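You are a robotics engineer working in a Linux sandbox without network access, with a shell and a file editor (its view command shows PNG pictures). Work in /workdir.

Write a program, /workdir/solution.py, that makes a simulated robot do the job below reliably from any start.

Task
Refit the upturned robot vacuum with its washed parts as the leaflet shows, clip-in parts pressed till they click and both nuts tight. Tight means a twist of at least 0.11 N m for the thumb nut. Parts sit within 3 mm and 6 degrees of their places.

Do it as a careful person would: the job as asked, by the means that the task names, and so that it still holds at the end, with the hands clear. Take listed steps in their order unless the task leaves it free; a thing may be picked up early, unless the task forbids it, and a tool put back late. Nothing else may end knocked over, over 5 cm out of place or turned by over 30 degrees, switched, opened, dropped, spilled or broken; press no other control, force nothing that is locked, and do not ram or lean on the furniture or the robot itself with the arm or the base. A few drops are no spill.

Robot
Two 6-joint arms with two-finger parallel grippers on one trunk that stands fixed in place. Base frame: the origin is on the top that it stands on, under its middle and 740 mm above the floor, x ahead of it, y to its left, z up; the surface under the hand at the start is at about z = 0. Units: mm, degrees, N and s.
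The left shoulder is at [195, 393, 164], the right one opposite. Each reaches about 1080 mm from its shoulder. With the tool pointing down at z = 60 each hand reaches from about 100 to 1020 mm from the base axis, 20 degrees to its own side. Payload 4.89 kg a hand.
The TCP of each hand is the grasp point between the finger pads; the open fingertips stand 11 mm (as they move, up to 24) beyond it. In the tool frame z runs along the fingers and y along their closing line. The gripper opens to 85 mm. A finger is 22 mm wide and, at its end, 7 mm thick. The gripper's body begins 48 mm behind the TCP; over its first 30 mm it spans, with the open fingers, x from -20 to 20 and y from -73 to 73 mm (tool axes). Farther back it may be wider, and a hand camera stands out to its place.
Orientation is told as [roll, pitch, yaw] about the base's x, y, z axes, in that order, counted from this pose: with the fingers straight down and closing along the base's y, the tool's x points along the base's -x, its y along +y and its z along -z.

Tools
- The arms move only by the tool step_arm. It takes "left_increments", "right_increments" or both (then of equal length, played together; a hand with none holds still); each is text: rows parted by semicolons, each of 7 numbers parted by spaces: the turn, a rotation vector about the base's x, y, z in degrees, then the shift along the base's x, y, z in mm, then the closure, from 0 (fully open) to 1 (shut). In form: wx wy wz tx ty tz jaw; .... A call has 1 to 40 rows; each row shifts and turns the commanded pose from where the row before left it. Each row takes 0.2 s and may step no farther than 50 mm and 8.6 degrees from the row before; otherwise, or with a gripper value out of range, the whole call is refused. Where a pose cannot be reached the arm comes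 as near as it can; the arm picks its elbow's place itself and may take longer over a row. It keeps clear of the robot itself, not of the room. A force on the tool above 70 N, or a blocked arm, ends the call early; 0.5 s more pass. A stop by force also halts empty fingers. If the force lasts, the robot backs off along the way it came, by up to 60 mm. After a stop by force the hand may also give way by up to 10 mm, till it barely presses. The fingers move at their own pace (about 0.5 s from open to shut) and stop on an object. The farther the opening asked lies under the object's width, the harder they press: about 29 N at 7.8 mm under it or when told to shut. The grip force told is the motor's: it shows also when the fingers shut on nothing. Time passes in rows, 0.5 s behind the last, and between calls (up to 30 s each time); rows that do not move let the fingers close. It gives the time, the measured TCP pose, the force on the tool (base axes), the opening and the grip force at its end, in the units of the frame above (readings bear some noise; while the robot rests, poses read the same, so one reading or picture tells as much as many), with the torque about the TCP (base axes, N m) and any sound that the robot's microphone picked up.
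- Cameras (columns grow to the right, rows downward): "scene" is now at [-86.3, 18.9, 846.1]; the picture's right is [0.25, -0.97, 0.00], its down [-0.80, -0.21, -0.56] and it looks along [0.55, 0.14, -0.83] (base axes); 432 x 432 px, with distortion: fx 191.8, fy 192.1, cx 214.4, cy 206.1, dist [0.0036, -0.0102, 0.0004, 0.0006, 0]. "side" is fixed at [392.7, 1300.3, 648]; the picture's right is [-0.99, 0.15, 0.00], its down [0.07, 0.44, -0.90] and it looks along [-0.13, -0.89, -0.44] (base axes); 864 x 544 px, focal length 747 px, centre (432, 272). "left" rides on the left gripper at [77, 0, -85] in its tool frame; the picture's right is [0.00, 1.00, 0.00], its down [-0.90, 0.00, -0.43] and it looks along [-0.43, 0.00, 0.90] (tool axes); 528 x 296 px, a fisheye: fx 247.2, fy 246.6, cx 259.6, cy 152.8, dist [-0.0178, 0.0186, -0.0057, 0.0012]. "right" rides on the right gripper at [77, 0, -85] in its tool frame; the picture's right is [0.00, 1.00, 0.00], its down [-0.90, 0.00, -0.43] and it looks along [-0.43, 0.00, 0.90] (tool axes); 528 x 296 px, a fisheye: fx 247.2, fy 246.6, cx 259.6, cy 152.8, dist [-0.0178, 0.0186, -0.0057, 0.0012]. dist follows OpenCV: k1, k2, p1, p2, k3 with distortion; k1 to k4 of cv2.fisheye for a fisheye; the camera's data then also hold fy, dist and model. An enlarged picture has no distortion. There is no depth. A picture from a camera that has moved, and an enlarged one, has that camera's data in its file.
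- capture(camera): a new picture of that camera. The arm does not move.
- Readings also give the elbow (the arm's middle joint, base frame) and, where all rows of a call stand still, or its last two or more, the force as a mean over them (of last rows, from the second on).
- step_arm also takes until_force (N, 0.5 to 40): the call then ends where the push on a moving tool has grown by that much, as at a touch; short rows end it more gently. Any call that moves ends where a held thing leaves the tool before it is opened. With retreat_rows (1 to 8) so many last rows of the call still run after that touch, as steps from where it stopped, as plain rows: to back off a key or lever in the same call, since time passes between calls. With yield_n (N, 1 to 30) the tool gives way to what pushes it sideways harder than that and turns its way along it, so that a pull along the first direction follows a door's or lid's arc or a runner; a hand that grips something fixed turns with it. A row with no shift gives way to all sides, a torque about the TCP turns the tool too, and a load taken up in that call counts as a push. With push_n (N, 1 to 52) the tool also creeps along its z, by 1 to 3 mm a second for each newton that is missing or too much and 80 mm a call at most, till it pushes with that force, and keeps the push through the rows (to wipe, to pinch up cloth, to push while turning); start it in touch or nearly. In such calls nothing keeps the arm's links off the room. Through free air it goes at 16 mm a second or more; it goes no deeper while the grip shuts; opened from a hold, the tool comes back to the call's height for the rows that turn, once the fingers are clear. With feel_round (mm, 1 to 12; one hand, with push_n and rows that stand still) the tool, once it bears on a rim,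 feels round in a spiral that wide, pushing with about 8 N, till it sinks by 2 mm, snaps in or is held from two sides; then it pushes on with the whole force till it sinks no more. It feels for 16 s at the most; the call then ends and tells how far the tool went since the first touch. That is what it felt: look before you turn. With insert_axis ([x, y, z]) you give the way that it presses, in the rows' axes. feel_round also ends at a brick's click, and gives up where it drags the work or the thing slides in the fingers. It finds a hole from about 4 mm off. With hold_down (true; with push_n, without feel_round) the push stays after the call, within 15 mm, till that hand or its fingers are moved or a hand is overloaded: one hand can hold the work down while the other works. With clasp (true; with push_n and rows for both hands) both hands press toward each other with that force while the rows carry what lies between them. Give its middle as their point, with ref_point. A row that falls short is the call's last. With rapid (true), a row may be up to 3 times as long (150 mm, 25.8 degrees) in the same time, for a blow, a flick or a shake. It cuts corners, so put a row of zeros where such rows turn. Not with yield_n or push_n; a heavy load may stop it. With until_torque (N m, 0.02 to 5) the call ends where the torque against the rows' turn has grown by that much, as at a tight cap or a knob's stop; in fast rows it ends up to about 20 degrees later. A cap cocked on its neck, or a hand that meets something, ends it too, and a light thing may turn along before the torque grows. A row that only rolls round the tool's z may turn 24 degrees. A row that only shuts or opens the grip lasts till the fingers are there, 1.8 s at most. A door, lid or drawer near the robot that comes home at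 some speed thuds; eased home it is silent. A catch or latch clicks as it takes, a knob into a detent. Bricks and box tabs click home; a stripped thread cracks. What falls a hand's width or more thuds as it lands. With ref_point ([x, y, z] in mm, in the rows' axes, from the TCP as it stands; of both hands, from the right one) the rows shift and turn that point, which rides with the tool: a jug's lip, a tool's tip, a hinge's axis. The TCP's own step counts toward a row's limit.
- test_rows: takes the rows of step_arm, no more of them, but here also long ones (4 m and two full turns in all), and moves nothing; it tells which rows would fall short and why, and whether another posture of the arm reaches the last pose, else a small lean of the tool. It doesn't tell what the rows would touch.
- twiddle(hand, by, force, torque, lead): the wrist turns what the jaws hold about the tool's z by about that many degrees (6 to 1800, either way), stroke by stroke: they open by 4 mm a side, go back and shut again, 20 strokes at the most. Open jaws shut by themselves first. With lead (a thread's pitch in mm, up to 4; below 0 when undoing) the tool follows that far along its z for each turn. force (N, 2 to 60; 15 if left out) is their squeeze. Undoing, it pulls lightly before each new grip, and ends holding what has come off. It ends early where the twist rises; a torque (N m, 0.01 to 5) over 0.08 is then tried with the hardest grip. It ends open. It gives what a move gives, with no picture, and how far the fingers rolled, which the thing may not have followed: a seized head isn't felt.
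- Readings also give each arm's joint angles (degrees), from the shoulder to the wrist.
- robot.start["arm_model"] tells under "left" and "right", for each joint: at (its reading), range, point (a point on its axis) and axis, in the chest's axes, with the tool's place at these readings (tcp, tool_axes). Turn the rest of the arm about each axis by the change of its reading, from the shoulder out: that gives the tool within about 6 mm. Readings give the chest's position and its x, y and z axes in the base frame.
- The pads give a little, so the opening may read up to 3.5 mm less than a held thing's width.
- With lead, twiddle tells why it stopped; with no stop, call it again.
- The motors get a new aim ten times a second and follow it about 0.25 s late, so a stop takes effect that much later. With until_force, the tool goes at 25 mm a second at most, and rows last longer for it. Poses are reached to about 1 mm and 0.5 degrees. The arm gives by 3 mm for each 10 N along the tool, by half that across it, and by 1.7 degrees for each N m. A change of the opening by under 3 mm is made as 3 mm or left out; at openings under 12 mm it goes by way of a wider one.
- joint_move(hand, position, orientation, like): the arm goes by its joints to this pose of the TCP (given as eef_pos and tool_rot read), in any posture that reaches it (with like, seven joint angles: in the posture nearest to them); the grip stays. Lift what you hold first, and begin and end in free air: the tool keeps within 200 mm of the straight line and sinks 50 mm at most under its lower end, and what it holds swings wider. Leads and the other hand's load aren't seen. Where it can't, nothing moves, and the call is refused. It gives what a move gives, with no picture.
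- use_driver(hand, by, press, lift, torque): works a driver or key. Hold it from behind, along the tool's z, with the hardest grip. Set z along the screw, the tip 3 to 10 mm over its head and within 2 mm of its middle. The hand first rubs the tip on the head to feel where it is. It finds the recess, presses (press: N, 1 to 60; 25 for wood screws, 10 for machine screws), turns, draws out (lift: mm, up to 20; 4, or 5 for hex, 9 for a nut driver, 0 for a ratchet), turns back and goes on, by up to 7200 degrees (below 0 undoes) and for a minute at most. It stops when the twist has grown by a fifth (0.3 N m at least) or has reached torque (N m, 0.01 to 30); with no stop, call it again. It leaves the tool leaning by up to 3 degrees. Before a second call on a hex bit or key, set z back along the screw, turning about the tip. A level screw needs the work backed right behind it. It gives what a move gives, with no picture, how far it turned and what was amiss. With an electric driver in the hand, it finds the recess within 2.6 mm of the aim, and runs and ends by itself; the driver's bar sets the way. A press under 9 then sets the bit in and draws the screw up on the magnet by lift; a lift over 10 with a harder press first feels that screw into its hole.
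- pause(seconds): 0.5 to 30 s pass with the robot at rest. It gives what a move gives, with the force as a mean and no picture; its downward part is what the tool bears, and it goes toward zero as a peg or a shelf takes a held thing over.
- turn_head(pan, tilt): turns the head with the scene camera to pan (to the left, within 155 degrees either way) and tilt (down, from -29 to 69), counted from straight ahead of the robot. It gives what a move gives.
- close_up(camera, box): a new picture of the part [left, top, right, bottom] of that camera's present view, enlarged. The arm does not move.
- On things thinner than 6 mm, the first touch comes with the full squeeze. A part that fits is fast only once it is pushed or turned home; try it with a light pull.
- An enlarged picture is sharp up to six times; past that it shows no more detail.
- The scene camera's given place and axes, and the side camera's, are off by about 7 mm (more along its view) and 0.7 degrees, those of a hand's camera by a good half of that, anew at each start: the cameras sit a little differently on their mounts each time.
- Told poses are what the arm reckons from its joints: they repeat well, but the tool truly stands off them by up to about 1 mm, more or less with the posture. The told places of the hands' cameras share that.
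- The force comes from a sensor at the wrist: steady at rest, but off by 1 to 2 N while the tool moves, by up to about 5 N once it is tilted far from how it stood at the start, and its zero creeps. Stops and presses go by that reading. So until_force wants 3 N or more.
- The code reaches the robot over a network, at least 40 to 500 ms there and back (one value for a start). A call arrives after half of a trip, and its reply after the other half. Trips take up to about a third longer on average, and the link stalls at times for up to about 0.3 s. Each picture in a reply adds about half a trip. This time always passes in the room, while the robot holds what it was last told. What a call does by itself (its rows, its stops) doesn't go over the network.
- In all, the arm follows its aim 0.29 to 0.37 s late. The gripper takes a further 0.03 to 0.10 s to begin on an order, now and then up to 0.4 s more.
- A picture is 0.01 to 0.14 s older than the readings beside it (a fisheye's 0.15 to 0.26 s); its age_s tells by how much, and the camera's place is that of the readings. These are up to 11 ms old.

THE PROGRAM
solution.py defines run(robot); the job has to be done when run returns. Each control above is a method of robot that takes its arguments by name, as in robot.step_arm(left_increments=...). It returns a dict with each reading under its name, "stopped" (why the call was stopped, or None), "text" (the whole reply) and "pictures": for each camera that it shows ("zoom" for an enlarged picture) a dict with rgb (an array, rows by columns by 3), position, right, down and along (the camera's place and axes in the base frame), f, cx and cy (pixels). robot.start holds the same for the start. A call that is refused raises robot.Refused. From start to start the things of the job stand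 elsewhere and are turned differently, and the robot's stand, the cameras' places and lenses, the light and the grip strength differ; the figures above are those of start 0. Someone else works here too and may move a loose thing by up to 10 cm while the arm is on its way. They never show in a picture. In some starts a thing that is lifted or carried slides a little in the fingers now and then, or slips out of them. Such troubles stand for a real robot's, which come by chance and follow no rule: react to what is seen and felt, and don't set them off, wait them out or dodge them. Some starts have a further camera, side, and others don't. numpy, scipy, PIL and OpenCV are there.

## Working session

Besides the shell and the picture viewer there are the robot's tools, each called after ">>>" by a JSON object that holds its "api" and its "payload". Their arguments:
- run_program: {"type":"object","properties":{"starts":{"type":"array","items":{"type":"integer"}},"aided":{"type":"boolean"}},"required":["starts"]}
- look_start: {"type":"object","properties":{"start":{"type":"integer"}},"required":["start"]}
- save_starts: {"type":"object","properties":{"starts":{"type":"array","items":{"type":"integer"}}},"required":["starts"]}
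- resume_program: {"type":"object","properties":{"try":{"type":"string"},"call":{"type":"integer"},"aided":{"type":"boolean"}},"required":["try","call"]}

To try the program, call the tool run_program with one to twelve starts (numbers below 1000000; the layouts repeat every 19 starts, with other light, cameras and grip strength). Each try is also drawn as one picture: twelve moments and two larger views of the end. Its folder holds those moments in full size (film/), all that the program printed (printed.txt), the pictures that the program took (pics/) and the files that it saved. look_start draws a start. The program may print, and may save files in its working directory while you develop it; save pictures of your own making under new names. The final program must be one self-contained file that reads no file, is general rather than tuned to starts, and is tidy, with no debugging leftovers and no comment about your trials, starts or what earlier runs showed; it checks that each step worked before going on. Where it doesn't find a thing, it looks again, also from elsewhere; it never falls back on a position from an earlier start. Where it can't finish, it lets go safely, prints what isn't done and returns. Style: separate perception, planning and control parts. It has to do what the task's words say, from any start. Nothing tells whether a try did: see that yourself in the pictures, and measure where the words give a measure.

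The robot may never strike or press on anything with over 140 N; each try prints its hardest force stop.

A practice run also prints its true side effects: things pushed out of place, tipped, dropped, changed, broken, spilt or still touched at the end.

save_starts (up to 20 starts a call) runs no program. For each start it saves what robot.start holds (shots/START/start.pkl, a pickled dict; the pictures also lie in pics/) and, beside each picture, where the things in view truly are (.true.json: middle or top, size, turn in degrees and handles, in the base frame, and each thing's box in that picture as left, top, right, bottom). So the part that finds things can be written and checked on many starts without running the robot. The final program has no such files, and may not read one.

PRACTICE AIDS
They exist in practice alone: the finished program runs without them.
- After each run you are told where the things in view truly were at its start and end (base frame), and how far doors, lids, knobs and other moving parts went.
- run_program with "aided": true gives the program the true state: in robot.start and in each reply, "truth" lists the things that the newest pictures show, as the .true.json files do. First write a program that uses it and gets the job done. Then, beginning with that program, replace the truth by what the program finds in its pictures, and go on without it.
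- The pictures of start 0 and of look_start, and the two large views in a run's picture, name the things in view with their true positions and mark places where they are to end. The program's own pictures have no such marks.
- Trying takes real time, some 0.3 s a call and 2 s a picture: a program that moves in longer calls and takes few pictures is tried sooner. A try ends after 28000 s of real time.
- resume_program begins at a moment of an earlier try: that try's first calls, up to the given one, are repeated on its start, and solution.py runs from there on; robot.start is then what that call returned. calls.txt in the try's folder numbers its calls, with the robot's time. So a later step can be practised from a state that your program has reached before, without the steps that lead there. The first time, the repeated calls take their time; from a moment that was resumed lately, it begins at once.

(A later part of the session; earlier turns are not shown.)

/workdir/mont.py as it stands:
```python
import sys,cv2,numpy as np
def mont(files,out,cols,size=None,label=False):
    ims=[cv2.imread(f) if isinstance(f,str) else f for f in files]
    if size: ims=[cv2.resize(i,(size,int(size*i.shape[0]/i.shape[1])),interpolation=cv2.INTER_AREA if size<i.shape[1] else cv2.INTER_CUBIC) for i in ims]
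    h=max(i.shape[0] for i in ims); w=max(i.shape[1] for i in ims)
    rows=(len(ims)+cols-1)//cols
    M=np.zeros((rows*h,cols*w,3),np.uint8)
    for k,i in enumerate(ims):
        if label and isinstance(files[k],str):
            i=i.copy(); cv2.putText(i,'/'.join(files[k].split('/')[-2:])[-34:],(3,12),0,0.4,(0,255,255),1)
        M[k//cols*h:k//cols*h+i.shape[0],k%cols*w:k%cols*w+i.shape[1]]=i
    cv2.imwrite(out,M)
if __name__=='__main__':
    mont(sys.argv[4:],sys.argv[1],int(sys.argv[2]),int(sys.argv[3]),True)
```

```bash
cd /workdir && ls runs | tail -20; for s in 23 35 27 34 37 36 21; do echo "=== $s"; grep -n -B4 -A3 "GRIP FAILED" runs/020_start$s/dev.txt | cut -c1-200 | head -70; done
```

```text
018_start2
018_start3
018_start5
018_start6
018_start7
018_start8
018_start9
019_start33
020_start19
020_start20
020_start21
020_start23
020_start24
020_start27
020_start29
020_start32
020_start34
020_start35
020_start36
020_start37
=== 23
210-  [82] rough thumb nut [285.  255.3   4.    0. ] tilt 0.0 s0.98 n53 c0.74
211-  [83] spot thumb nut [285.3 255.    4.1   0. ] tilt 0.0 s0.98 n53 c0.33
212-  grip by right yaw 0 lean 0 #403
213-    feel 5 True #404 [-0.2  0.6  2.4  0.1  0.   0.1] [-0.1, -0.7, 1.0] 35.1
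214:  GRIP FAILED #405 [-0.2  0.3 72.6  0.   0.   0.1] [0.5, -0.4, -0.2] 35.1
215-  [84] spot thumb nut [285.3 255.    4.1   0. ] tilt 0.0 s0.99 n53 c0.35
216-  grip by right yaw 0 lean 0 #409
217-    feel 5 True #410 [0.3 0.7 2.7 0.1 0.  0.1] [-0.4, -0.9, 0.8] 35.1
218:  GRIP FAILED #411 [-0.2  0.4 72.1  0.   0.   0.1] [-0.3, -0.7, -0.6] 35.1
219-  [85] spot thumb nut [285.3 255.    4.1   0. ] tilt 0.0 s0.97 n52 c0.37
220-  grip by right yaw 0 lean 0 #415
221-    feel 5 True #416 [0.2 0.9 2.6 0.1 0.  0.1] [-0.1, -0.9, 0.6] 35.1
222:  GRIP FAILED #417 [ 0.4  0.3 71.7  0.   0.   0.1] [0.4, -0.8, -0.8] 35.1
223-  [86] spot thumb nut [285.3 254.9   4.1   0. ] tilt 0.0 s0.98 n53 c0.36
224-  grip by right yaw 0 lean 0 #421
225-    feel 5 True #422 [0.6 1.2 2.6 0.1 0.  0.1] [-0.7, -0.8, 1.1] 35.1
226:  GRIP FAILED #423 [ 0.3  0.7 71.9  0.   0.   0.1] [0.3, -0.4, -0.3] 35.1
227-  [87] spot thumb nut [285.3 255.    4.1   0. ] tilt 0.0 s1.00 n54 c0.37
228-  grip by right yaw 0 lean 0 #427
229-    feel 5 True #428 [0.8 1.1 2.7 0.1 0.  0.1] [0.2, -0.5, 0.7] 35.1
230:  GRIP FAILED #430 [ 0.7 -0.1 71.9  0.   0.   0.1] [0.3, -0.4, -0.5] 35.1
231-  [88] spot thumb nut [285.4 255.    4.2   0. ] tilt 0.0 s0.98 n53 c0.38
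232-  grip by right yaw 0 lean 0 #434
233-  [89] gripped thumb nut [285.9 255.4   4.3   0.2] tilt 0.1 s1.00 n34 c0.14
=== 35
203-  [80] rough thumb nut [329.5 229.7   4.1   0. ] tilt 0.0 s0.69 n38 c0.66
204-  [81] spot thumb nut [325.9 222.6   4.    0. ] tilt 0.0 s0.93 n50 c0.44
205-  grip by right yaw 0 lean 0 #352
206-    feel 5 True #353 [0.1 0.2 1.1 0.4 0.  0.3] [0.2, -0.7, 1.1] 34.8
207:  GRIP FAILED #354 [-0.1  0.5 72.1  0.4  0.   0.3] [0.4, -0.8, -0.1] 34.8
208-  [82] spot thumb nut [325.8 222.6   4.2   0. ] tilt 0.0 s0.93 n50 c0.40
209-  grip by right yaw 0 lean 0 #358
210-    feel 5 True #359 [-0.   0.4  0.7  0.4  0.   0.3] [0.3, -0.7, 1.5] 34.8
211:  GRIP FAILED #360 [-0.   0.4 72.2  0.4  0.   0.3] [0.2, -0.9, 0.1] 34.8
212-  [83] spot thumb nut [325.7 222.7   4.1   0. ] tilt 0.0 s0.92 n50 c0.40
213-  grip by right yaw 0 lean 0 #364
214-  [84] gripped thumb nut [326.2 223.3   4.1   0.3] tilt 0.2 s0.94 n33 c0.16
=== 27
211-== thumb nut (89, -89, 80.5) #364 t=728
212-  [82] rough thumb nut [306.7 212.6   4.2   0. ] tilt 0.0 s0.90 n50 c0.67
213-  [83] spot thumb nut [310.  220.    3.9   0. ] tilt 0.0 s0.98 n53 c0.38
214-  grip by right yaw 0 lean 0 #368
215:  GRIP FAILED #372 [ 0.4  0.1 71.6 -0.2 -0.2 -0.2] [0.9, 0.2, -0.7] 34.8
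216-  [84] spot thumb nut [394.4 273.8   4.3   0. ] tilt 0.0 s0.78 n21 c0.92
217-  [85] spot thumb nut [395.5 273.4   4.    0. ] tilt 0.0 s0.91 n49 c0.38
218-  grip by right yaw 0 lean 0 #380
=== 34
227-  [88] rough thumb nut [325.6 272.8   4.2   0. ] tilt 0.0 s0.68 n37 c0.84
228-  [89] spot thumb nut [320.8 271.1   3.9   0. ] tilt 0.0 s0.96 n52 c0.44
229-  grip by right yaw 0 lean 0 #403
230-    feel 5 True #404 [ 0.4  0.7  2.3  0.2 -0.1 -0.2] [0.2, -0.3, 1.9] 35.3
231:  GRIP FAILED #405 [ 0.1  0.3 72.2  0.2 -0.1 -0.2] [0.6, 0.1, 0.3] 35.3
232-  [90] spot thumb nut [320.6 271.2   3.9   0. ] tilt 0.0 s0.97 n53 c0.35
233-  grip by right yaw 0 lean 0 #409
234-  [91] gripped thumb nut [321.1 271.4   3.8  -0.2] tilt 0.3 s0.95 n33 c0.13
=== 37
205-  [80] rough thumb nut [279.2 361.    4.2   0. ] tilt 0.0 s0.90 n48 c0.60
206-  [81] spot thumb nut [285.7 354.2   4.    0. ] tilt 0.0 s0.93 n50 c0.49
207-  grip by right yaw 0 lean 0 #396
208-    feel 5 True #397 [ 0.5  0.3  1.7 -0.1  0.  -0.2] [0.7, 1.0, 1.1] 35.3
209:  GRIP FAILED #398 [ 0.6  0.  72.5  0.   0.  -0.2] [0.9, 1.1, 0.0] 35.3
210-  [82] spot thumb nut [285.7 354.    4.1   0. ] tilt 0.0 s0.93 n50 c0.59
211-  grip by right yaw 0 lean 0 #402
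212-  [83] gripped thumb nut [286.3 353.9   4.2  -0.1] tilt 0.2 s0.86 n30 c0.18
=== 36
150-  [59] spot dust lid [ 482.2 -371.3    4.3   -0.4] tilt 0.1 s0.70 n59 c0.52
151-  grip by right yaw -90 lean 0 #289
152-  [60] NOT GRIPPED dust lid [ 482.9 -371.4    4.    -0.4] tilt 0.3 s0.52 n22 c0.62
153-   width 53.9 grip 33.5 vs expected [-0.2   0.23  0.28  0.   -0.01  0.2 ]
154:  GRIP FAILED #294 [ 0.4  0.7 71.5  0.2  0.2  0.2] [0.9, 0.2, 0.1] 64.5
155-  [61] spot dust lid [ 483.5 -312.5    3.2   -0.7] tilt 0.0 s0.97 n61 c0.72
156-  [62] spot dust lid [ 483.3 -313.2    3.9   -0.5] tilt 0.1 s1.00 n84 c0.61
157-  grip by right yaw 90 lean 0 #302
=== 21
21-  [8] rough battery cover [217.3 533.    3.5   2.9] tilt 0.1 s0.89 n72 c0.67
22-  [9] spot battery cover [215.  533.    5.1   2.4] tilt 0.1 s1.00 n64 c0.75
23-  grip by right yaw -88 lean 15 #62
24-    feel 5 True #63 [ 0.2 -0.   8.   0.  -0.2 -0.1] [-0.8, -0.6, 0.2] 57.5
25:  GRIP FAILED #64 [ 0.3 -0.1 71.7  0.  -0.2 -0.1] [-0.7, -0.7, -1.7] 57.5
26-  [10] MISSED battery cover [262.2 514.9   4.4   1. ] tilt 0.0 s0.68 n41 c0.73
27-  [11] rough battery cover [ 519.1 -117.8    4.5    3.7] tilt 0.0 s0.61 n37 c0.52
28-  survey left ((array([55.,  0.,  0.]), 370),) #70
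```

```bash
cd /workdir && cat stats.py dbg.py; cat runs/020_start34/printed.txt | head -30; ls runs/020_start34 | grep -v '^n[0-9]'
```

```text
import re,sys,glob,collections,numpy as np
run=sys.argv[1]
S=collections.defaultdict(lambda: collections.defaultdict(list))
for f in sorted(glob.glob(f'runs/{run}_start*/dev.txt')):
    part=None
    for l in open(f):
        m=re.match(r'== (.*?) \(',l)
        if m: part=m.group(1); S[part]['n'].append(1)
        m=re.match(r'\s+\[\d+\] (rough|spot|gripped|held|anchor|seated) .* s([\d.]+) n(\d+) c([\d.]+)',l)
        if m and part:
            S[part][m.group(1)].append(float(m.group(2)))
            if m.group(1) in('spot','seated'): S[part][m.group(1)+'_c'].append(float(m.group(4)))
        if 'HEARD' in l and 'snap' in l: S[part]['snap'].append(1)
        m=re.match(r'\s+pushed to (.*)',l)
        if m: S[part]['push'].append(float(m.group(1)))
for p,d in S.items():
    print('%-15s n%d snaps%d'%(p,len(d['n']),len(d['snap'])),' '.join('%s %.2f/%.2f'%(k,np.min(d[k]),np.median(d[k])) for k in ('rough','spot','spot_c','gripped','held','anchor','seated','seated_c') if d[k]), 'push',(min(d['push']),max(d['push'])) if d['push'] else '')
import cv2,numpy as np,pickle,json
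from core import *
from mont import mont
np.set_printoptions(precision=2,suppress=True,linewidth=170)
def overlay(view,items,label=''):
    im=np.ascontiguousarray((255*(view.image[...,::-1]/255.)**.75).astype(np.uint8))
    for shape,pose in items:
        t=Trace(view,shape,pose,.8); seen=invert(view.camera)@pose
        if not len(t.points): continue
        ok=(np.abs(t.misfit(seen))<.35+.6/t.scale)&(t.weights>.05)
        for u,o in zip(view.pixels(carry(seen,t.points)),ok): cv2.circle(im,tuple(int(a*16) for a in u),18,(0,255,0) if o else (255,0,255),-1,cv2.LINE_AA,4)
    cv2.putText(im,label,(3,14),0,.5,(0,255,255),1)
    return im
def xyz(p): return np.r_[p[:3,3],heading(p),tilt(p)].round(2)
def picfile(f):
    j=json.load(open(f+'.json')); j['rgb']=cv2.imread(f+'.png')[...,::-1]; return j

import glob,re,os
def notes(run, pattern=''):
    """yields (number, record, view) of the notes of a run whose label holds the pattern"""
    calls=[l.split() for l in open(run+'/calls.txt')]
    zooms=[int(c[0]) for c in calls if c[-1]=='close_up']
    files=sorted(glob.glob(run+'/pics/*_zoom.png'))
    for f in sorted(glob.glob(run+'/n???.pkl')):
        r=pickle.load(open(f,'rb'))
        if not re.search(pattern,r['label']): continue
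        k=zooms.index(r['pic'])
        if k>=len(files): continue
        p=picfile(files[k][:-4])
        side,width,tool=r['hand']
        v=View(p,np.zeros(6),p['f']/r['scale'],[(hand_shape(width),tool)]); v.camera=r['camera']
        r['file']=files[k]
        yield int(f[-7:-4]),r,v
  SETBACK in secure #371: the side brush is not in its seat
END fitted 20 t=1335
calls.txt
dev.txt
film
film.png
final.jpg
log.txt
pics
printed.txt
solution.py
```

```bash
cd /workdir && python3 mont.py /tmp/m.png 3 500 runs/020_start23/n083.jpg runs/020_start23/n089.jpg runs/020_start35/n081.jpg runs/020_start34/n089.jpg runs/020_start37/n081.jpg runs/020_start36/n059.jpg; grep -A1 -E "^#(404|405|435) " runs/020_start23/log.txt | cut -c1-900
```

```text
#404 step_arm {'right_increments': '17 rows ..  -0.0 -3.0 0.588; 0.0 -0.0 -0.0 0.0 -0.0 0.0 0.588', 'until_force': 5}
   -> time: 799.8 | right_eef_pos: [285.1, 255.6, 32.8] | right_tool_rot: [0.1, 0.0, 0.1] | right_wrist_force: [-0.1, -0.7, 1.0] | right_wrist_torque: [0.07, 0.0, 0.02] | right_grip_width: 35.1 | right_grip_force: 0.1 | right_joint angles: [60.7, 39.7, 0.0, 83.7, 123.5, 89.9, 60.6] | right_elbow: [186.9, -180.2, 491.0] | right joints allow a turn about the tool's z of: [110.0, -230.0] | stopped in row 17 (right hand): the force on the tool changed by as much as was asked; the commanded pose now lies on the row's line, as far along as the tool got
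#405 step_arm {'right_increments': '7 rows .. 0 0.0 0.0 0.0 0.588; 0.0 0.0 0.0 0.0 0.0 0.0 0.588'}
   -> time: 802.0 | right_eef_pos: [285.1, 255.3, 103.0] | right_tool_rot: [0.0, 0.0, 0.1] | right_wrist_force: [0.5, -0.4, -0.2] | right_mean force: [0.29, -0.47, -0.07] | right_wrist_torque: [0.05, 0.06, 0.0] | right_grip_width: 35.1 | right_grip_force: 0.1 | right_joint angles: [60.7, 35.1, 0.0, 80.1, 115.2, 90.0, 60.6] | right_elbow: [172.8, -204.0, 512.0] | right joints allow a turn about the tool's z of: [110.0, -230.0]
--
#435 step_arm {'right_increments': '17 rows .. 0 -0.0 -3.0 0.588; 0.0 0.0 0.0 0.0 -0.0 -0.0 0.588', 'until_force': 5}
   -> time: 844.0 | right_eef_pos: [286.4, 255.5, 31.1] | right_tool_rot: [-0.1, 0.0, 0.1] | right_wrist_force: [0.4, 0.7, 2.0] | right_wrist_torque: [-0.01, 0.04, 0.05] | right_grip_width: 35.1 | right_grip_force: 0.0 | right_joint angles: [60.6, 40.0, 0.0, 83.5, 123.5, 90.1, 60.5] | right_elbow: [187.9, -178.9, 490.1] | right joints allow a turn about the tool's z of: [110.0, -230.0]
```

View /tmp/m.png

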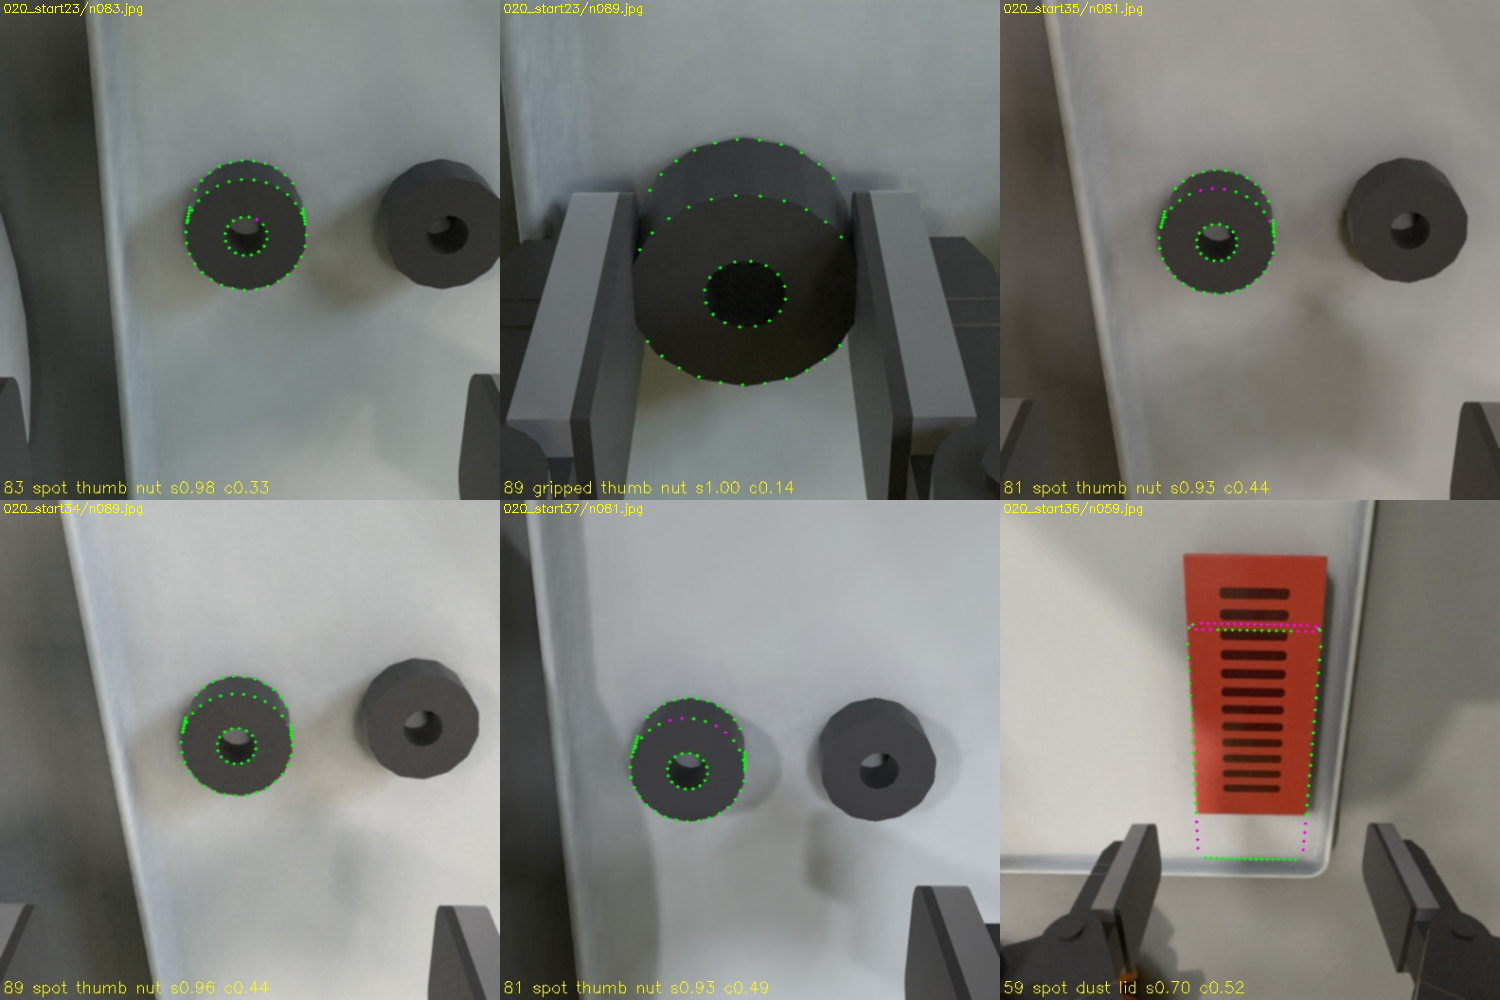

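```bash
cd /workdir && for d in runs/019_start* runs/020_start*; do echo "=== $d"; awk '/^== foam/{p=1} /^== dust lid/{p=0} p' $d/dev.txt | grep -E "gripped|width|feel|pushed|seated|off|SETB" | head -12| cut -c1-150; done
```

```text
=== runs/019_start33
  [58] gripped foam filter [ 408.9 -233.4    4.1    0.5] tilt 0.1 s1.00 n43 c0.93
   width 25.2 grip 9.4 vs expected [ 0.1  -0.01  0.05  0.01 -0.01  0.01]
   slide [-0.32 -0.22 -0.15  0.    0.06 -0.07] width 25.2 
    feel 3.5 True #283 [  0.3  -0.4  20.3   0.    0.3 -89.9] [0.2, -1.2, -0.9] 7.5
  pushed to 0.4
  [61] seated foam filter [267.1  27.4  27.7 179.7] tilt 0.1 s1.00 n48 c0.76
   off [ 0.84  0.46  0.17 -0.02 -0.11 -0.16]
=== runs/020_start19
  [62] gripped foam filter [ 407.2 -145.5    4.6   -3.6] tilt 0.3 s1.00 n43 c0.29
   width 25.2 grip 9.1 vs expected [-0.33  0.16 -0.13  0.01  0.   -0.08]
   slide [-0.12 -0.12 -0.12  0.1   0.05 -0.03] width 25.2 
    feel 3.5 True #308 [ -0.    0.6  20.7  -0.   -0.3 -90. ] [-0.4, 0.8, 1.5] 6.8
  pushed to 0.1
  [65] seated foam filter [267.5 126.3  27.9  -0.4] tilt 0.1 s1.00 n50 c0.70
   off [ 1.2  -0.05  0.11  0.01 -0.1  -0.15]
=== runs/020_start20
  [66] gripped foam filter [ 423.6 -130.8    4.     0. ] tilt 0.4 s0.97 n42 c0.88
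   width 24.4 grip 11.4 vs expected [ 0.46  0.34 -0.03 -0.02 -0.01  0.08]
   slide [-0.33 -0.81 -0.15 -0.04  0.08 -0.3 ] width 24.4 
    feel 3.5 True #349 [ -0.7  -0.2  16.5  -0.1  -0.1 -90.2] [-0.2, -0.2, 1.1] 7.6
  pushed to -3.7
  [69] seated foam filter [267.6 127.1  27.8 179.8] tilt 0.1 s1.00 n48 c0.79
   off [ 1.21  0.59  0.26 -0.02 -0.1  -0.07]
  SETBACK in secure #353: the foam filter is not in its seat
    feel 5 True #361 [ 0.5  0.6  6.8 -0.1 -0.3 -0.1] [-1.3, 0.4, 1.1] 46.9
    feel 5 True #367 [ 0.4 -0.1  6.5 -0.1 -0.3 -0. ] [-0.2, 0.2, 1.3] 46.9
    feel 5 True #373 [ 0.6  0.3  6.3 -0.1 -0.3 -0. ] [-0.7, 0.2, 1.0] 46.9
    feel 5 True #379 [ 0.8  0.4  6.7 -0.1 -0.3 -0.1] [-0.8, 1.0, 1.1] 45.5
=== runs/020_start21
  [58] gripped foam filter [ 422.  -101.     4.7   -2.8] tilt 0.1 s1.00 n43 c0.24
   width 25.2 grip 9.2 vs expected [ 0.29 -0.02 -0.12  0.02  0.    0.04]
   slide [-0.14 -0.06 -0.1   0.11  0.03 -0.01] width 25.2 
    feel 3.5 True #308 [ -0.4  -0.5  17.8  -0.2  -0.2 -90.1] [-0.2, 0.1, 0.3] 7.1
  pushed to -2.4
  [61] seated foam filter [266.6 176.1  27.5  -0.1] tilt 0.1 s1.00 n48 c0.65
   off [ 0.5  -0.37  0.16  0.01 -0.12 -0.1 ]
=== runs/020_start23
  [56] gripped foam filter [ 359.3 -193.     4.5    3.5] tilt 0.0 s0.97 n40 c0.89
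   width 24.9 grip 10.5 vs expected [-0.47 -0.28 -0.05 -0.   -0.   -0.07]
   slide [ 0.01 -0.15  0.02 -0.07 -0.   -0.04] width 24.9 
    feel 3.5 True #305 [ -0.2   2.   20.3  -0.2  -0.2 -89.9] [0.0, 0.0, -0.4] 8.0
  pushed to -0.4
  [59] seated foam filter [216.6  74.9  27.3 180. ] tilt 0.1 s1.00 n48 c0.66
   off [ 0.43 -1.38  0.14  0.04 -0.12 -0.08]
=== runs/020_start24
  [79] gripped foam filter [ 411.9 -130.2    4.1    2. ] tilt 0.1 s0.99 n43 c0.89
   width 24.8 grip 10.4 vs expected [ 0.52 -0.53 -0.03  0.01 -0.01 -0.02]
   slide [-0.14  0.04 -0.14  0.02  0.08 -0.02] width 24.8 
    feel 3.5 True #430 [-0.7  1.  21.1  0.1 -0.2 90.1] [-0.4, 0.7, 0.9] 8.4
  pushed to 1.1
  [82] seated foam filter [267.1 127.   27.1  -0.8] tilt 0.1 s1.00 n48 c0.67
   off [ 1.28  0.59  0.28 -0.02 -0.09 -0.81]
=== runs/020_start27
  [56] gripped foam filter [ 402.8 -235.1    4.     1.3] tilt 0.1 s0.94 n41 c0.91
   width 25.6 grip 9.0 vs expected [-0.09 -0.22  0.22  0.   -0.02  0.02]
   slide [-0.28 -0.08  0.05  0.04 -0.14 -0.02] width 25.2 
    feel 3.5 True #274 [-0.7  0.3 17.5  0.1 -0.1 89.9] [0.5, 0.2, 0.7] 7.5
  pushed to -1.7
  [59] seated foam filter [266.8  27.   27.4  -0.2] tilt 0.1 s1.00 n48 c0.76
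   off [ 0.68  0.79  0.21 -0.03 -0.1  -0.17]
=== runs/020_start29
  [54] gripped foam filter [ 426.4 -224.7    4.4    0.5] tilt 0.2 s0.99 n40 c0.26
   width 24.8 grip 10.3 vs expected [-0.72 -0.47 -0.38 -0.    0.01 -0.01]
   slide [ 0.07  0.85 -0.01 -0.02 -0.05  0.28] width 24.8 
  pushed to -5.1
  [57] seated foam filter [ 242.    25.4   27.7 -178.8] tilt 0.1 s1.00 n48 c0.76
   off [ 1.19  0.44  0.19 -0.02 -0.08  0.08]
  SETBACK in secure #266: the foam filter is not in its seat
    feel 5 True #274 [ 0.3 -0.1  7.1 -0.2 -0.2  0. ] [0.7, 0.5, -0.2] 46.0
    feel 5 True #280 [ 0.3 -0.2  6.8 -0.2 -0.3  0. ] [0.8, 0.8, -0.8] 46.4
    feel 5 True #286 [ 0.1  0.1  6.8 -0.2 -0.2  0. ] [0.5, 0.2, -0.4] 46.4
    feel 5 True #292 [ 0.7  0.   6.9 -0.2 -0.2  0. ] [-0.1, 0.5, -0.3] 46.0
    feel 5 True #298 [ 0.8  0.3  6.7 -0.2 -0.2  0.1] [0.0, 0.4, 0.2] 46.0
=== runs/020_start32
=== runs/020_start34
  [56] gripped foam filter [ 404.8 -199.6    4.1    1.9] tilt 0.2 s1.00 n43 c0.94
   width 25.2 grip 8.7 vs expected [ 0.21  0.03 -0.   -0.01 -0.01  0.05]
   slide [-0.11  0.21  0.13  0.03 -0.18  0.06] width 25.2 
    feel 3.5 True #282 [ 0.3  0.3 20.4  0.4  0.2 89.7] [0.5, -0.1, 2.3] 7.6
  pushed to -0.0
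  [59] seated foam filter [267.   76.   27.2  -0.1] tilt 0.1 s1.00 n48 c0.79
   off [ 0.95  0.19  0.12 -0.01 -0.09 -0.09]
=== runs/020_start35
  [54] gripped foam filter [ 413.5 -240.8    4.5   -0.8] tilt 0.2 s1.00 n43 c0.25
   width 25.1 grip 10.1 vs expected [-0.36  0.17 -0.32  0.    0.01 -0.08]
   slide [-0.09 -0.21  0.08  0.04 -0.15 -0.04] width 25.1 
    feel 3.5 True #260 [  0.4   0.4  18.9  -0.2  -0.2 -89.7] [0.1, -1.3, 1.4] 6.8
  pushed to -1.1
  [57] seated foam filter [266.8  26.   27.6  -0.8] tilt 0.1 s1.00 n48 c0.70
   off [ 0.87 -0.16  0.19  0.01 -0.11 -0.74]
=== runs/020_start36
  [54] gripped foam filter [ 402.6 -228.6    4.    -0.8] tilt 0.3 s0.97 n42 c0.93
   width 25.1 grip 9.9 vs expected [ 0.24  0.22  0.15 -0.02 -0.02  0.21]
   slide [-0.31  0.03 -0.1  -0.07 -0.01  0.01] width 25.1 
    feel 3.5 True #282 [ 0.8  1.2 19.2  0.2  0.2 89.8] [0.6, 0.3, 0.6] 7.1
  pushed to -0.1
  [57] seated foam filter [261.6  23.1  27.4   0.2] tilt 0.1 s1.00 n48 c0.76
   off [ 0.75  0.38  0.19 -0.01 -0.1   0.19]
=== runs/020_start37
  [54] gripped foam filter [ 367.9 -102.4    4.4   -1.7] tilt 0.4 s1.00 n43 c0.22
   width 25.2 grip 10.2 vs expected [-0.19 -0.31 -0.07 -0.   -0.   -0.03]
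   slide [ 0.   -0.08  3.63  0.   -0.05  0.03] width 24.8 SLID
    feel 3.5 True #303 [ -0.1   0.2  15.5   0.    0.3 -89.7] [0.2, 0.2, 1.2] 8.8
  pushed to -0.9
  [57] seated foam filter [212.3 174.7  27.2  -0.3] tilt 0.1 s1.00 n48 c0.61
   off [ 0.45 -0.59  0.21  0.01 -0.12  0.08]
```

```bash
cd /workdir && grep -H -E "SLID|slipped" runs/01[5-9]_start*/dev.txt runs/020_start*/dev.txt runs/01[0-8]_start*/printed.txt 2>/dev/null | cut -c1-200 | head -60; ls runs | tr '\n' ' '
```

```text
runs/020_start20/dev.txt:   slide [-0.84 -1.06 -0.08  0.27  0.36 -0.22] width 5.9 SLID
runs/020_start24/dev.txt:  SETBACK in line_up #41: the battery pack slipped out of the fingers
runs/020_start24/dev.txt:   slide [-1.08  0.77 -0.26 -0.08  0.03  0.14] width 48.1 SLID
runs/020_start24/dev.txt:   slide [ 1.13 -0.34  1.98  0.   -0.5  -0.25] width 27.5 SLID
runs/020_start24/dev.txt:   slide [-0.49  0.64  4.84 -0.09 -0.2   0.13] width 35.9 SLID
runs/020_start32/dev.txt:   slide [-0.44 -0.75  7.77  0.1  -0.26 -0.27] width 6.0 SLID
runs/020_start32/dev.txt:   slide [-1.85 -0.06  2.89 -0.01 -0.12  0.05] width 48.0 SLID
runs/020_start32/dev.txt:  SETBACK in line_up #169: the drive module slipped out of the fingers
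runs/020_start34/dev.txt:   slide [ 0.21 -0.73  5.98  0.04  0.01  0.03] width 6.1 SLID
runs/020_start36/dev.txt:   slide [ 0.55  0.25  2.44 -0.   -0.01  0.21] width 27.6 SLID
runs/020_start37/dev.txt:   slide [ 0.   -0.08  3.63  0.   -0.05  0.03] width 24.8 SLID
runs/017_start1/printed.txt:   slide [ 0.03  0.08  1.03 -0.52 -0.27 -0.06] width 8.1 SLID
runs/018_start10/printed.txt:   slide [-0.32 -0.22 -2.71  0.   -0.53 -0.1 ] width 28.1 SLID
runs/018_start10/printed.txt:   slide [-0.   -0.16 -3.09  0.   -0.51 -0.07] width 28.1 SLID
runs/018_start10/printed.txt:  SETBACK in take #286: the foam filter slipped in the fingers
runs/018_start10/printed.txt:   slide [-0.65  0.15  2.44 -0.09  0.19 -0.04] width 28.4 SLID
runs/018_start11/printed.txt:   slide [-0.76 -0.23 -0.26 -0.03 -1.43 -0.02] width 17.9 SLID
runs/018_start11/printed.txt:   slide [-0.09  0.34 -0.64 -0.11 -1.06  0.31] width 54.0 SLID
runs/018_start12/printed.txt:   slide [-0.04 -0.43  1.18  0.11  0.67 -0.17] width 48.0 SLID
runs/018_start12/printed.txt:   slide [ 0.41  0.32 -2.98 -0.   -0.15  0.13] width 28.0 SLID
runs/018_start12/printed.txt:   slide [1.17 0.31 0.52 0.   0.25 0.11] width 27.6 SLID
runs/018_start12/printed.txt:   slide [-0.82  0.06  1.94  0.06 -0.13  0.04] width 28.0 SLID
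runs/018_start12/printed.txt:   slide [ 1.42 -0.44  0.82  0.12  1.24  0.07] width 54.0 SLID
runs/018_start13/printed.txt:   slide [-2.77  0.42  2.58 -0.12 -3.64  0.13] width 47.9 SLID
runs/018_start13/printed.txt:   slide [ 0.74 -0.14  6.77  0.05  2.05 -0.35] width 17.8 SLID
runs/018_start13/printed.txt:  SETBACK in line_up #260: the dust cup slipped in the fingers
runs/018_start13/printed.txt:   slide [-0.58  0.35  0.63 -0.04 -1.01  0.12] width 28.7 SLID
runs/018_start13/printed.txt:   slide [0.35 0.33 4.39 0.06 2.37 0.09] width 53.9 SLID
runs/018_start18/printed.txt:   slide [-3.84 -0.11  2.64  0.07 -1.71 -0.02] width 6.0 SLID
runs/018_start18/printed.txt:   slide [-1.06 -0.25  0.32  0.03  0.61 -0.01] width 48.0 SLID
runs/018_start18/printed.txt:   slide [ 0.28  0.29 -1.19  0.01 -0.21  0.05] width 27.6 SLID
runs/018_start18/printed.txt:   slide [-0.49  0.34 -0.07 -0.12 -1.07  0.04] width 18.0 SLID
runs/018_start18/printed.txt:   slide [-0.75  0.31 -0.39 -0.03 -1.24 -0.03] width 18.0 SLID
runs/018_start18/printed.txt:   slide [-0.06  0.71 10.19  0.2   0.48  0.08] width 18.0 SLID
runs/018_start18/printed.txt:   slide [-0.07  0.57  1.9  -0.73 -0.76  0.01] width 6.0 SLID
runs/018_start18/printed.txt:   slide [ 0.59  0.06  0.63 -0.03  2.37  0.2 ] width 36.0 SLID
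runs/018_start18/printed.txt:  SETBACK in line_up #352: the pleated filter slipped in the fingers
runs/018_start18/printed.txt:   slide [ 0.09 -0.04  1.01 -0.12  0.67 -0.07] width 54.0 SLID
runs/018_start18/printed.txt:   slide [-15.76  -0.13  12.43  -0.   -34.24   0.09] width 54.0 SLID
runs/018_start18/printed.txt:   slide [-15.06   0.32  11.77  -0.02 -30.79   0.42] width 54.0 SLID
runs/018_start18/printed.txt:   slide [ 2.57  0.13 -8.48  0.02  6.4  -0.39] width 54.0 SLID
runs/018_start2/printed.txt:   slide [-1.39 -0.5   3.54  0.08 -1.32 -0.01] width 48.0 SLID
runs/018_start2/printed.txt:   slide [ 0.12  0.16 -1.2   0.    0.23 -0.03] width 27.5 SLID
runs/018_start2/printed.txt:   slide [ 1.08  0.4   0.89 -0.08  2.51  0.42] width 36.1 SLID
runs/018_start2/printed.txt:   slide [ 1.09  1.33  2.33 -0.37  2.95  0.32] width 36.1 SLID
runs/018_start2/printed.txt:   slide [ 1.36  1.37  2.45 -0.44  3.02  0.31] width 36.1 SLID
runs/018_start2/printed.txt:   slide [ 1.51  0.97  2.79 -0.19  3.1   0.24] width 36.1 SLID
runs/018_start2/printed.txt:   slide [ 1.62  0.81  2.8  -0.19  3.33  0.29] width 36.1 SLID
runs/018_start2/printed.txt:   slide [ 1.54  1.19  2.78 -0.27  3.14  0.44] width 36.1 SLID
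runs/018_start2/printed.txt:   slide [ 1.2   1.47  2.56 -0.45  3.07  0.33] width 36.1 SLID
runs/018_start2/printed.txt:   slide [ 1.58  1.18  2.78 -0.38  3.36  0.34] width 36.1 SLID
runs/018_start2/printed.txt:   slide [ 1.4   1.22  2.66 -0.33  3.28  0.38] width 36.1 SLID
runs/018_start2/printed.txt:   slide [ 1.58  1.17  2.59 -0.26  3.25  0.39] width 36.1 SLID
runs/018_start2/printed.txt:   slide [ 1.61  0.97  3.12 -0.18  3.66  0.33] width 36.1 SLID
runs/018_start2/printed.txt:  SETBACK in feel #387: the pleated filter slipped in the fingers
runs/018_start2/printed.txt:   slide [-20.3    0.37  10.55   0.02 -24.43  -0.17] width 53.9 SLID
runs/018_start2/printed.txt:   slide [ 5.67  0.15  4.23  0.28 43.16  0.33] width 53.9 SLID
runs/018_start2/printed.txt:   slide [-6.97  0.03 -9.85  0.03 38.93  0.03] width 54.3 SLID
runs/018_start2/printed.txt:   slide [ -2.1   -0.42  -1.58  -0.23 -25.85  -0.04] width 53.7 SLID
runs/018_start2/printed.txt:   slide [ -1.32   0.17  -1.01  -0.33 -25.93  -0.07] width 53.7 SLID
002_start1 003_start0 004_start0 005_start0 006_start0 007_start0 008_start0 009_start0 010_start0 011_start0 012_start0 013_start4 014_start4 015_start0 015_start1 015_start4 016_start4 017_start0 017_start1 018_start10 018_start11 018_start12 018_start13 018_start18 018_start2 018_start3 018_start5 018_start6 018_start7 018_start8 018_start9 019_start33 020_start19 020_start20 020_start21 020_start23 020_start24 020_start27 020_start29 020_start32 020_start34 020_start35 020_start36 020_start37 
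```

```bash
cd /workdir && show(){ awk -v a="^== $2" -v b="^== $3" '$0~a{p=1} $0~b{p=0} p' runs/020_start$1/dev.txt | grep -vE "rough|spot" | cut -c1-170; }; grep mount runs/020_start20/dev.txt; show 20 "roller guard" "drive"; grep mount runs/020_start19/dev.txt; show 19 "battery cover" "green"; grep mount runs/020_start36/dev.txt; show 36 castor "side brush"; grep mount runs/020_start23/dev.txt; show 23 "mop pad" "END"
```

```text
  mount [ 2.59 -0.59  1.23  0.01 -0.14  0.07] vacuum [360.1 100.3   0.3  -0.2] strays 0.27 views 5
  mount [ 3.07 -2.19 -0.   -0.05  0.6  -0.09] vacuum [360.3  99.3  -0.1  -0.2] strays 0.24 views 5
== roller guard (0, 0, 62.0) #175 t=332
  grip by left yaw 2 lean 0 #179
  [29] gripped roller guard [ 464.4  462.7    4.7 -177.9] tilt 0.2 s0.96 n118 c0.80
   width 7.9 grip 36.0 vs expected [ 0.22 -0.   -0.73 -0.08 -0.05  0.16]
  [30] held roller guard [ 380.2   98.7  111.1 -179.9] tilt 0.4 s0.97 n119 c0.86
   slide [-0.5  -0.38  0.1   0.06 -0.15  0.16] width 7.9 
  [31] anchor [360.4  99.1   0.1  -0.2] tilt 0.1 s0.91 n370 c0.80
    feel 6 True #189 [ 0.   0.   4.2 -0.2 -0.5  0.5] [0.2, -0.3, 0.0] 7.9
  lower -> False
  [32] held roller guard [381.3  98.7 112.1 179.6] tilt 0.1 s0.97 n118 c0.87
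   slide [-0.72 -0.27  0.13  0.09 -0.14  0.27] width 7.9 
  [33] anchor [360.6  99.2   0.1  -0.2] tilt 0.1 s0.91 n373 c0.80
    feel 6 True #198 [ 0.6 -0.7  4.8 -0.  -0.2  0. ] [0.4, -0.3, 0.3] 7.9
  lower -> False
  [34] held roller guard [381.9  98.4 111.4 179.6] tilt 0.5 s0.97 n120 c0.86
   slide [-0.67 -0.22  0.49  0.3  -0.24  0.27] width 7.9 
  [35] anchor [360.6  99.1   0.2  -0.2] tilt 0.1 s0.92 n376 c0.80
    feel 6 True #205 [ 1.  -0.7  4.  -0.  -0.6  0.1] [-0.4, -0.2, 1.1] 7.9
  lower -> False
  [36] held roller guard [381.2  98.8 111.5 179.6] tilt 0.6 s0.98 n120 c0.86
   slide [-0.69 -0.03  0.26  0.15 -0.25  0.3 ] width 7.9 
  [37] anchor [360.4  99.4   0.4  -0.2] tilt 0.1 s0.91 n373 c0.80
    feel 6 True #214 [-0.2 -0.4  4.5 -0.3 -0.1  0.1] [-0.6, 0.4, 2.7] 7.9
  lower -> False
  [38] held roller guard [380.8  99.1 110.7 179.7] tilt 0.7 s0.98 n120 c0.88
   slide [-0.6  -0.44  0.67  0.41 -0.24  0.21] width 7.9 
  [39] anchor [360.5  99.1   0.1  -0.2] tilt 0.1 s0.92 n377 c0.80
    feel 6 True #221 [ 0.2 -0.3  4.4 -0.1 -0.1  0.1] [-0.1, -0.7, 0.5] 7.9
  lower -> False
  [40] held roller guard [380.8  98.9 111.3 179.6] tilt 0.5 s0.97 n118 c0.86
   slide [-0.77 -0.3   0.21  0.13 -0.23  0.31] width 7.9 
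  [41] anchor [360.5  99.2   0.1  -0.2] tilt 0.1 s0.93 n378 c0.80
  lower -> True
    feel 6 True #233 [ 0.9 71.9  2.  -0.1 -0.2 89.8] [0.2, -0.1, 1.9] 77.2
  HEARD #234 snap
    feel 38 True #234 [ 0.9 71.6 -1.5  0.   0.1 89.7] [0.5, -0.4, -0.4] 84.8
  pushed to -1.4
  mount [-1.43 -0.49 -6.31  0.46 -0.27 -0.06] vacuum [360.   99.9   0.3  -0.2] strays 0.31 views 5
  mount [ 0.31  0.54 -2.19  0.11  0.23  0.14] vacuum [360.3 100.6  -0.1  -0.1] strays 0.22 views 5
== battery cover (78, 0, 62.0) #53 t=106
  grip by right yaw -99 lean 15 #60
  [10] gripped battery cover [223.6 532.4   5.  170.5] tilt 0.1 s1.00 n23 c0.74
   width 47.9 grip 34.2 vs expected [ 0.52 -0.28  0.27 -0.02 -0.    0.09]
  [11] held battery cover [437.7 119.2 111.9  -0.1] tilt 0.2 s1.00 n23 c0.58
   slide [-0.16  0.36  0.08 -0.   -0.04  0.01] width 47.9 
  [12] anchor [360.1  99.9  -0.1  -0.1] tilt 0.0 s0.94 n278 c0.80
    feel 6 True #72 [ 0.6  0.2  4.7  0.   0.  -0.1] [0.0, 0.3, 0.8] 47.9
  lower -> False
  [13] held battery cover [438.2 119.9 111.9  -0. ] tilt 0.1 s0.95 n22 c0.59
   slide [ 0.03  0.02  0.1   0.01 -0.05 -0.06] width 47.9 
  [14] anchor [360.4  99.7  -0.   -0.1] tilt 0.0 s0.95 n285 c0.80
    feel 6 True #81 [-0.1  0.7  4.7  0.2 -0.   0.1] [-0.7, 0.3, 0.8] 47.9
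  lower -> False
  [15] held battery cover [438.3 120.  111.9  -0. ] tilt 0.2 s1.00 n23 c0.61
   slide [-0.26  0.23  0.04  0.01 -0.03 -0.04] width 47.9 
  [16] anchor [360.1  99.9  -0.   -0.2] tilt 0.0 s0.93 n276 c0.80
    feel 6 True #90 [ 0.6  0.   4.6  0.3 -0.   0.1] [-0.4, 0.3, 1.1] 47.9
  lower -> False
  [17] held battery cover [437.9 119.9 111.7  -0. ] tilt 0.2 s1.00 n23 c0.61
   slide [-0.1   0.16  0.05  0.01 -0.03 -0.05] width 47.9 
  [18] anchor [360.1  99.9   0.   -0.1] tilt 0.0 s0.95 n282 c0.80
    feel 6 True #97 [ 0.3 -0.1  2.3  0.1 -0.   0.1] [-0.4, 0.9, 1.2] 47.9
  HEARD #98 snap
    feel 38 True #98 [ 0.2  0.1 -0.4  0.   0.   0.1] [-0.1, 0.5, 1.4] 47.9
  lower -> True
  mount [-2.2  -2.37 -4.35  0.15 -0.12  0.18] vacuum [354.8  -2.8   0.1   0. ] strays 0.23 views 5
  mount [ 0.88 -0.55  1.87  0.2  -0.2   0.07] vacuum [356.2  -2.4   0.2   0.1] strays 0.19 views 5
== castor (127, 0, 49.6) #316 t=656
  grip by right yaw 0 lean 0 #320
  [68] gripped castor [ 311.3 -312.1    4.2    0.1] tilt 0.2 s0.96 n34 c0.23
   width 27.9 grip 26.9 vs expected [ 0.02  0.2  -0.01 -0.   -0.    0.  ]
  [69] held castor [502.7  -3.2 112.1   0.1] tilt 0.0 s0.95 n34 c0.53
   slide [-0.15  0.29 -0.09 -0.    0.01  0.  ] width 27.9 
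  [70] anchor [354.9  -2.3   0.4   0. ] tilt 0.0 s0.87 n219 c0.80
    feel 6 True #333 [ 0.5  0.4 14.6  0.  -0.   0.1] [1.0, 0.3, 0.8] 27.9
  lower -> False
  [71] held castor [502.1  -1.5 112.1   0.1] tilt 0.0 s0.95 n34 c0.53
   slide [-0.07  0.02 -0.1  -0.    0.01  0.  ] width 27.9 
  [72] anchor [354.8  -2.3   0.5   0. ] tilt 0.0 s0.86 n235 c0.80
    feel 6 True #342 [ 0.5  0.4 14.4  0.  -0.   0.1] [0.4, 0.0, 1.3] 27.9
  lower -> False
  [73] held castor [502.1  -1.3 112.    0.1] tilt 0.0 s0.90 n32 c0.52
   slide [-0.04  0.29 -0.07  0.    0.    0.  ] width 27.9 
  [74] anchor [354.9  -2.3   0.5   0. ] tilt 0.0 s0.85 n232 c0.80
    feel 6 True #349 [ 0.3  0.1 15.4  0.  -0.   0.1] [0.4, 0.2, 0.9] 27.9
  lower -> False
  [75] held castor [502.1  -2.7 111.8   0.1] tilt 0.0 s0.95 n33 c0.49
   slide [-0.38 -0.22 -0.24 -0.    0.03  0.  ] width 27.9 
  [76] anchor [355.   -2.7   0.5   0. ] tilt 0.0 s0.86 n234 c0.80
    feel 6 True #359 [-0.2  0.6  1.   0.   0.1  0.1] [0.1, 0.9, 1.4] 27.9
  HEARD #360 snap
    feel 38 True #360 [ 0.4  0.8 -2.8  0.  -0.   0.1] [0.0, 0.4, 0.7] 27.9
  lower -> True
  mount [ 1.1   1.76 10.9  -0.14 -0.15  0.38] vacuum [310.   50.1   0.2   0. ] strays 0.18 views 5
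  mount [ 1.73  0.2   5.49  0.26  0.04 -0.35] vacuum [310.2  49.7   0.1   0. ] strays 0.16 views 5
== mop pad (-79, -97, 74) #516 t=1302
  grip by left yaw -30 lean 0 #523
  [109] gripped mop pad [ 190.6 -333.2    4.6  149.9] tilt 0.1 s0.82 n82 c0.53
   width 54.0 grip 34.5 vs expected [-0.4  -0.13 -0.08 -0.01  0.01 -0.  ]
  [110] held mop pad [230.2 -27.9 121.5 -90.6] tilt 0.2 s0.80 n80 c0.87
   slide [ 0.59 -0.32  0.18 -0.06 -0.17  0.  ] width 52.8 
  [111] anchor [309.5  49.2   0.5  -0.4] tilt 0.0 s0.86 n144 c0.80
    feel 6 True #535 [-0.1 -0.2  6.8 -0.1  0.1 -0.2] [0.6, 0.8, 0.4] 52.8
  lower -> False
  [112] held mop pad [229.6 -28.  121.3 -90.6] tilt 0.2 s0.82 n83 c0.87
   slide [ 0.82 -0.14  0.47 -0.08 -0.12  0.01] width 52.8 
  [113] anchor [309.5  49.1   0.3  -0.4] tilt 0.0 s0.88 n150 c0.80
    feel 6 True #544 [-0.4 -0.6  7.9 -0.1  0.1 -0.2] [0.4, 0.9, 0.2] 52.8
  lower -> False
  [114] held mop pad [230.1 -28.4 121.8 -90.6] tilt 0.2 s0.81 n81 c0.88
   slide [ 0.48 -0.06  0.22 -0.1  -0.11  0.  ] width 52.8 
  [115] anchor [309.3  49.1  -0.4  -0.4] tilt 0.0 s0.85 n144 c0.80
    feel 6 True #554 [ 0.2 -0.5  2.  -0.1  0.1 -0.2] [0.7, 0.2, 0.1] 52.8
  lower -> True
    feel 6 True #559 [  0.5  -1.5  14.8  -0.3   0.2 -90.3] [0.5, 0.0, 0.6] 27.9
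  pushed to 2.0
  [116] seated mop pad [229.6 -48.   73.8 -90.4] tilt 0.1 s0.67 n78 c0.76
   off [-0.14 -0.61  0.12 -0.02 -0.11 -0.  ]
== mop pad (-79, 97, 74) #562 t=1368
  grip by left yaw 0 lean 0 #566
  [119] gripped mop pad [ 185.4 -244.1    4.7   -0.1] tilt 0.3 s0.79 n77 c0.46
   width 54.0 grip 28.7 vs expected [-0.28 -0.41 -0.32 -0.02 -0.    0.01]
  [120] held mop pad [230.8 165.5 121.2  89.3] tilt 0.3 s0.81 n82 c0.72
   slide [ 0.48  0.19  0.11 -0.25 -0.17  0.01] width 54.0 
  [121] anchor [309.6  49.1   0.1  -0.3] tilt 0.0 s0.88 n154 c0.80
    feel 6 True #578 [ 0.3  0.3  6.4 -0.3  0.  -0.4] [0.7, 1.2, -1.1] 54.0
  lower -> False
  [122] held mop pad [231.1 165.4 121.6  89.3] tilt 0.3 s0.81 n83 c0.71
   slide [ 0.44  0.2   0.08 -0.25 -0.13  0.01] width 54.0 
  [123] anchor [309.6  49.    0.1  -0.3] tilt 0.0 s0.89 n157 c0.80
    feel 6 True #585 [ 0.7 -0.2  6.9 -0.3  0.  -0.4] [1.3, 1.1, -0.3] 54.0
  lower -> False
  [124] held mop pad [230.7 165.6 121.1  89.3] tilt 0.3 s0.73 n76 c0.70
   slide [ 0.74  0.21  0.53 -0.09 -0.03  0.01] width 53.2 
  [125] anchor [309.7  48.9   0.1  -0.4] tilt 0.0 s0.88 n154 c0.80
    feel 6 True #592 [-0.2  0.3  1.5 -0.3  0.  -0.3] [0.3, 0.6, 0.3] 53.2
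  lower -> True
    feel 6 True #597 [  0.3  -0.6  15.   -0.2   0.1 -90.1] [0.8, 0.1, 0.4] 27.9
  pushed to 1.7
  [126] seated mop pad [231.4 145.5  74.5  89.6] tilt 0.2 s0.83 n96 c0.74
   off [ 0.04 -0.92  0.45 -0.02 -0.18 -0.  ]
END fitted 20 t=1429
```

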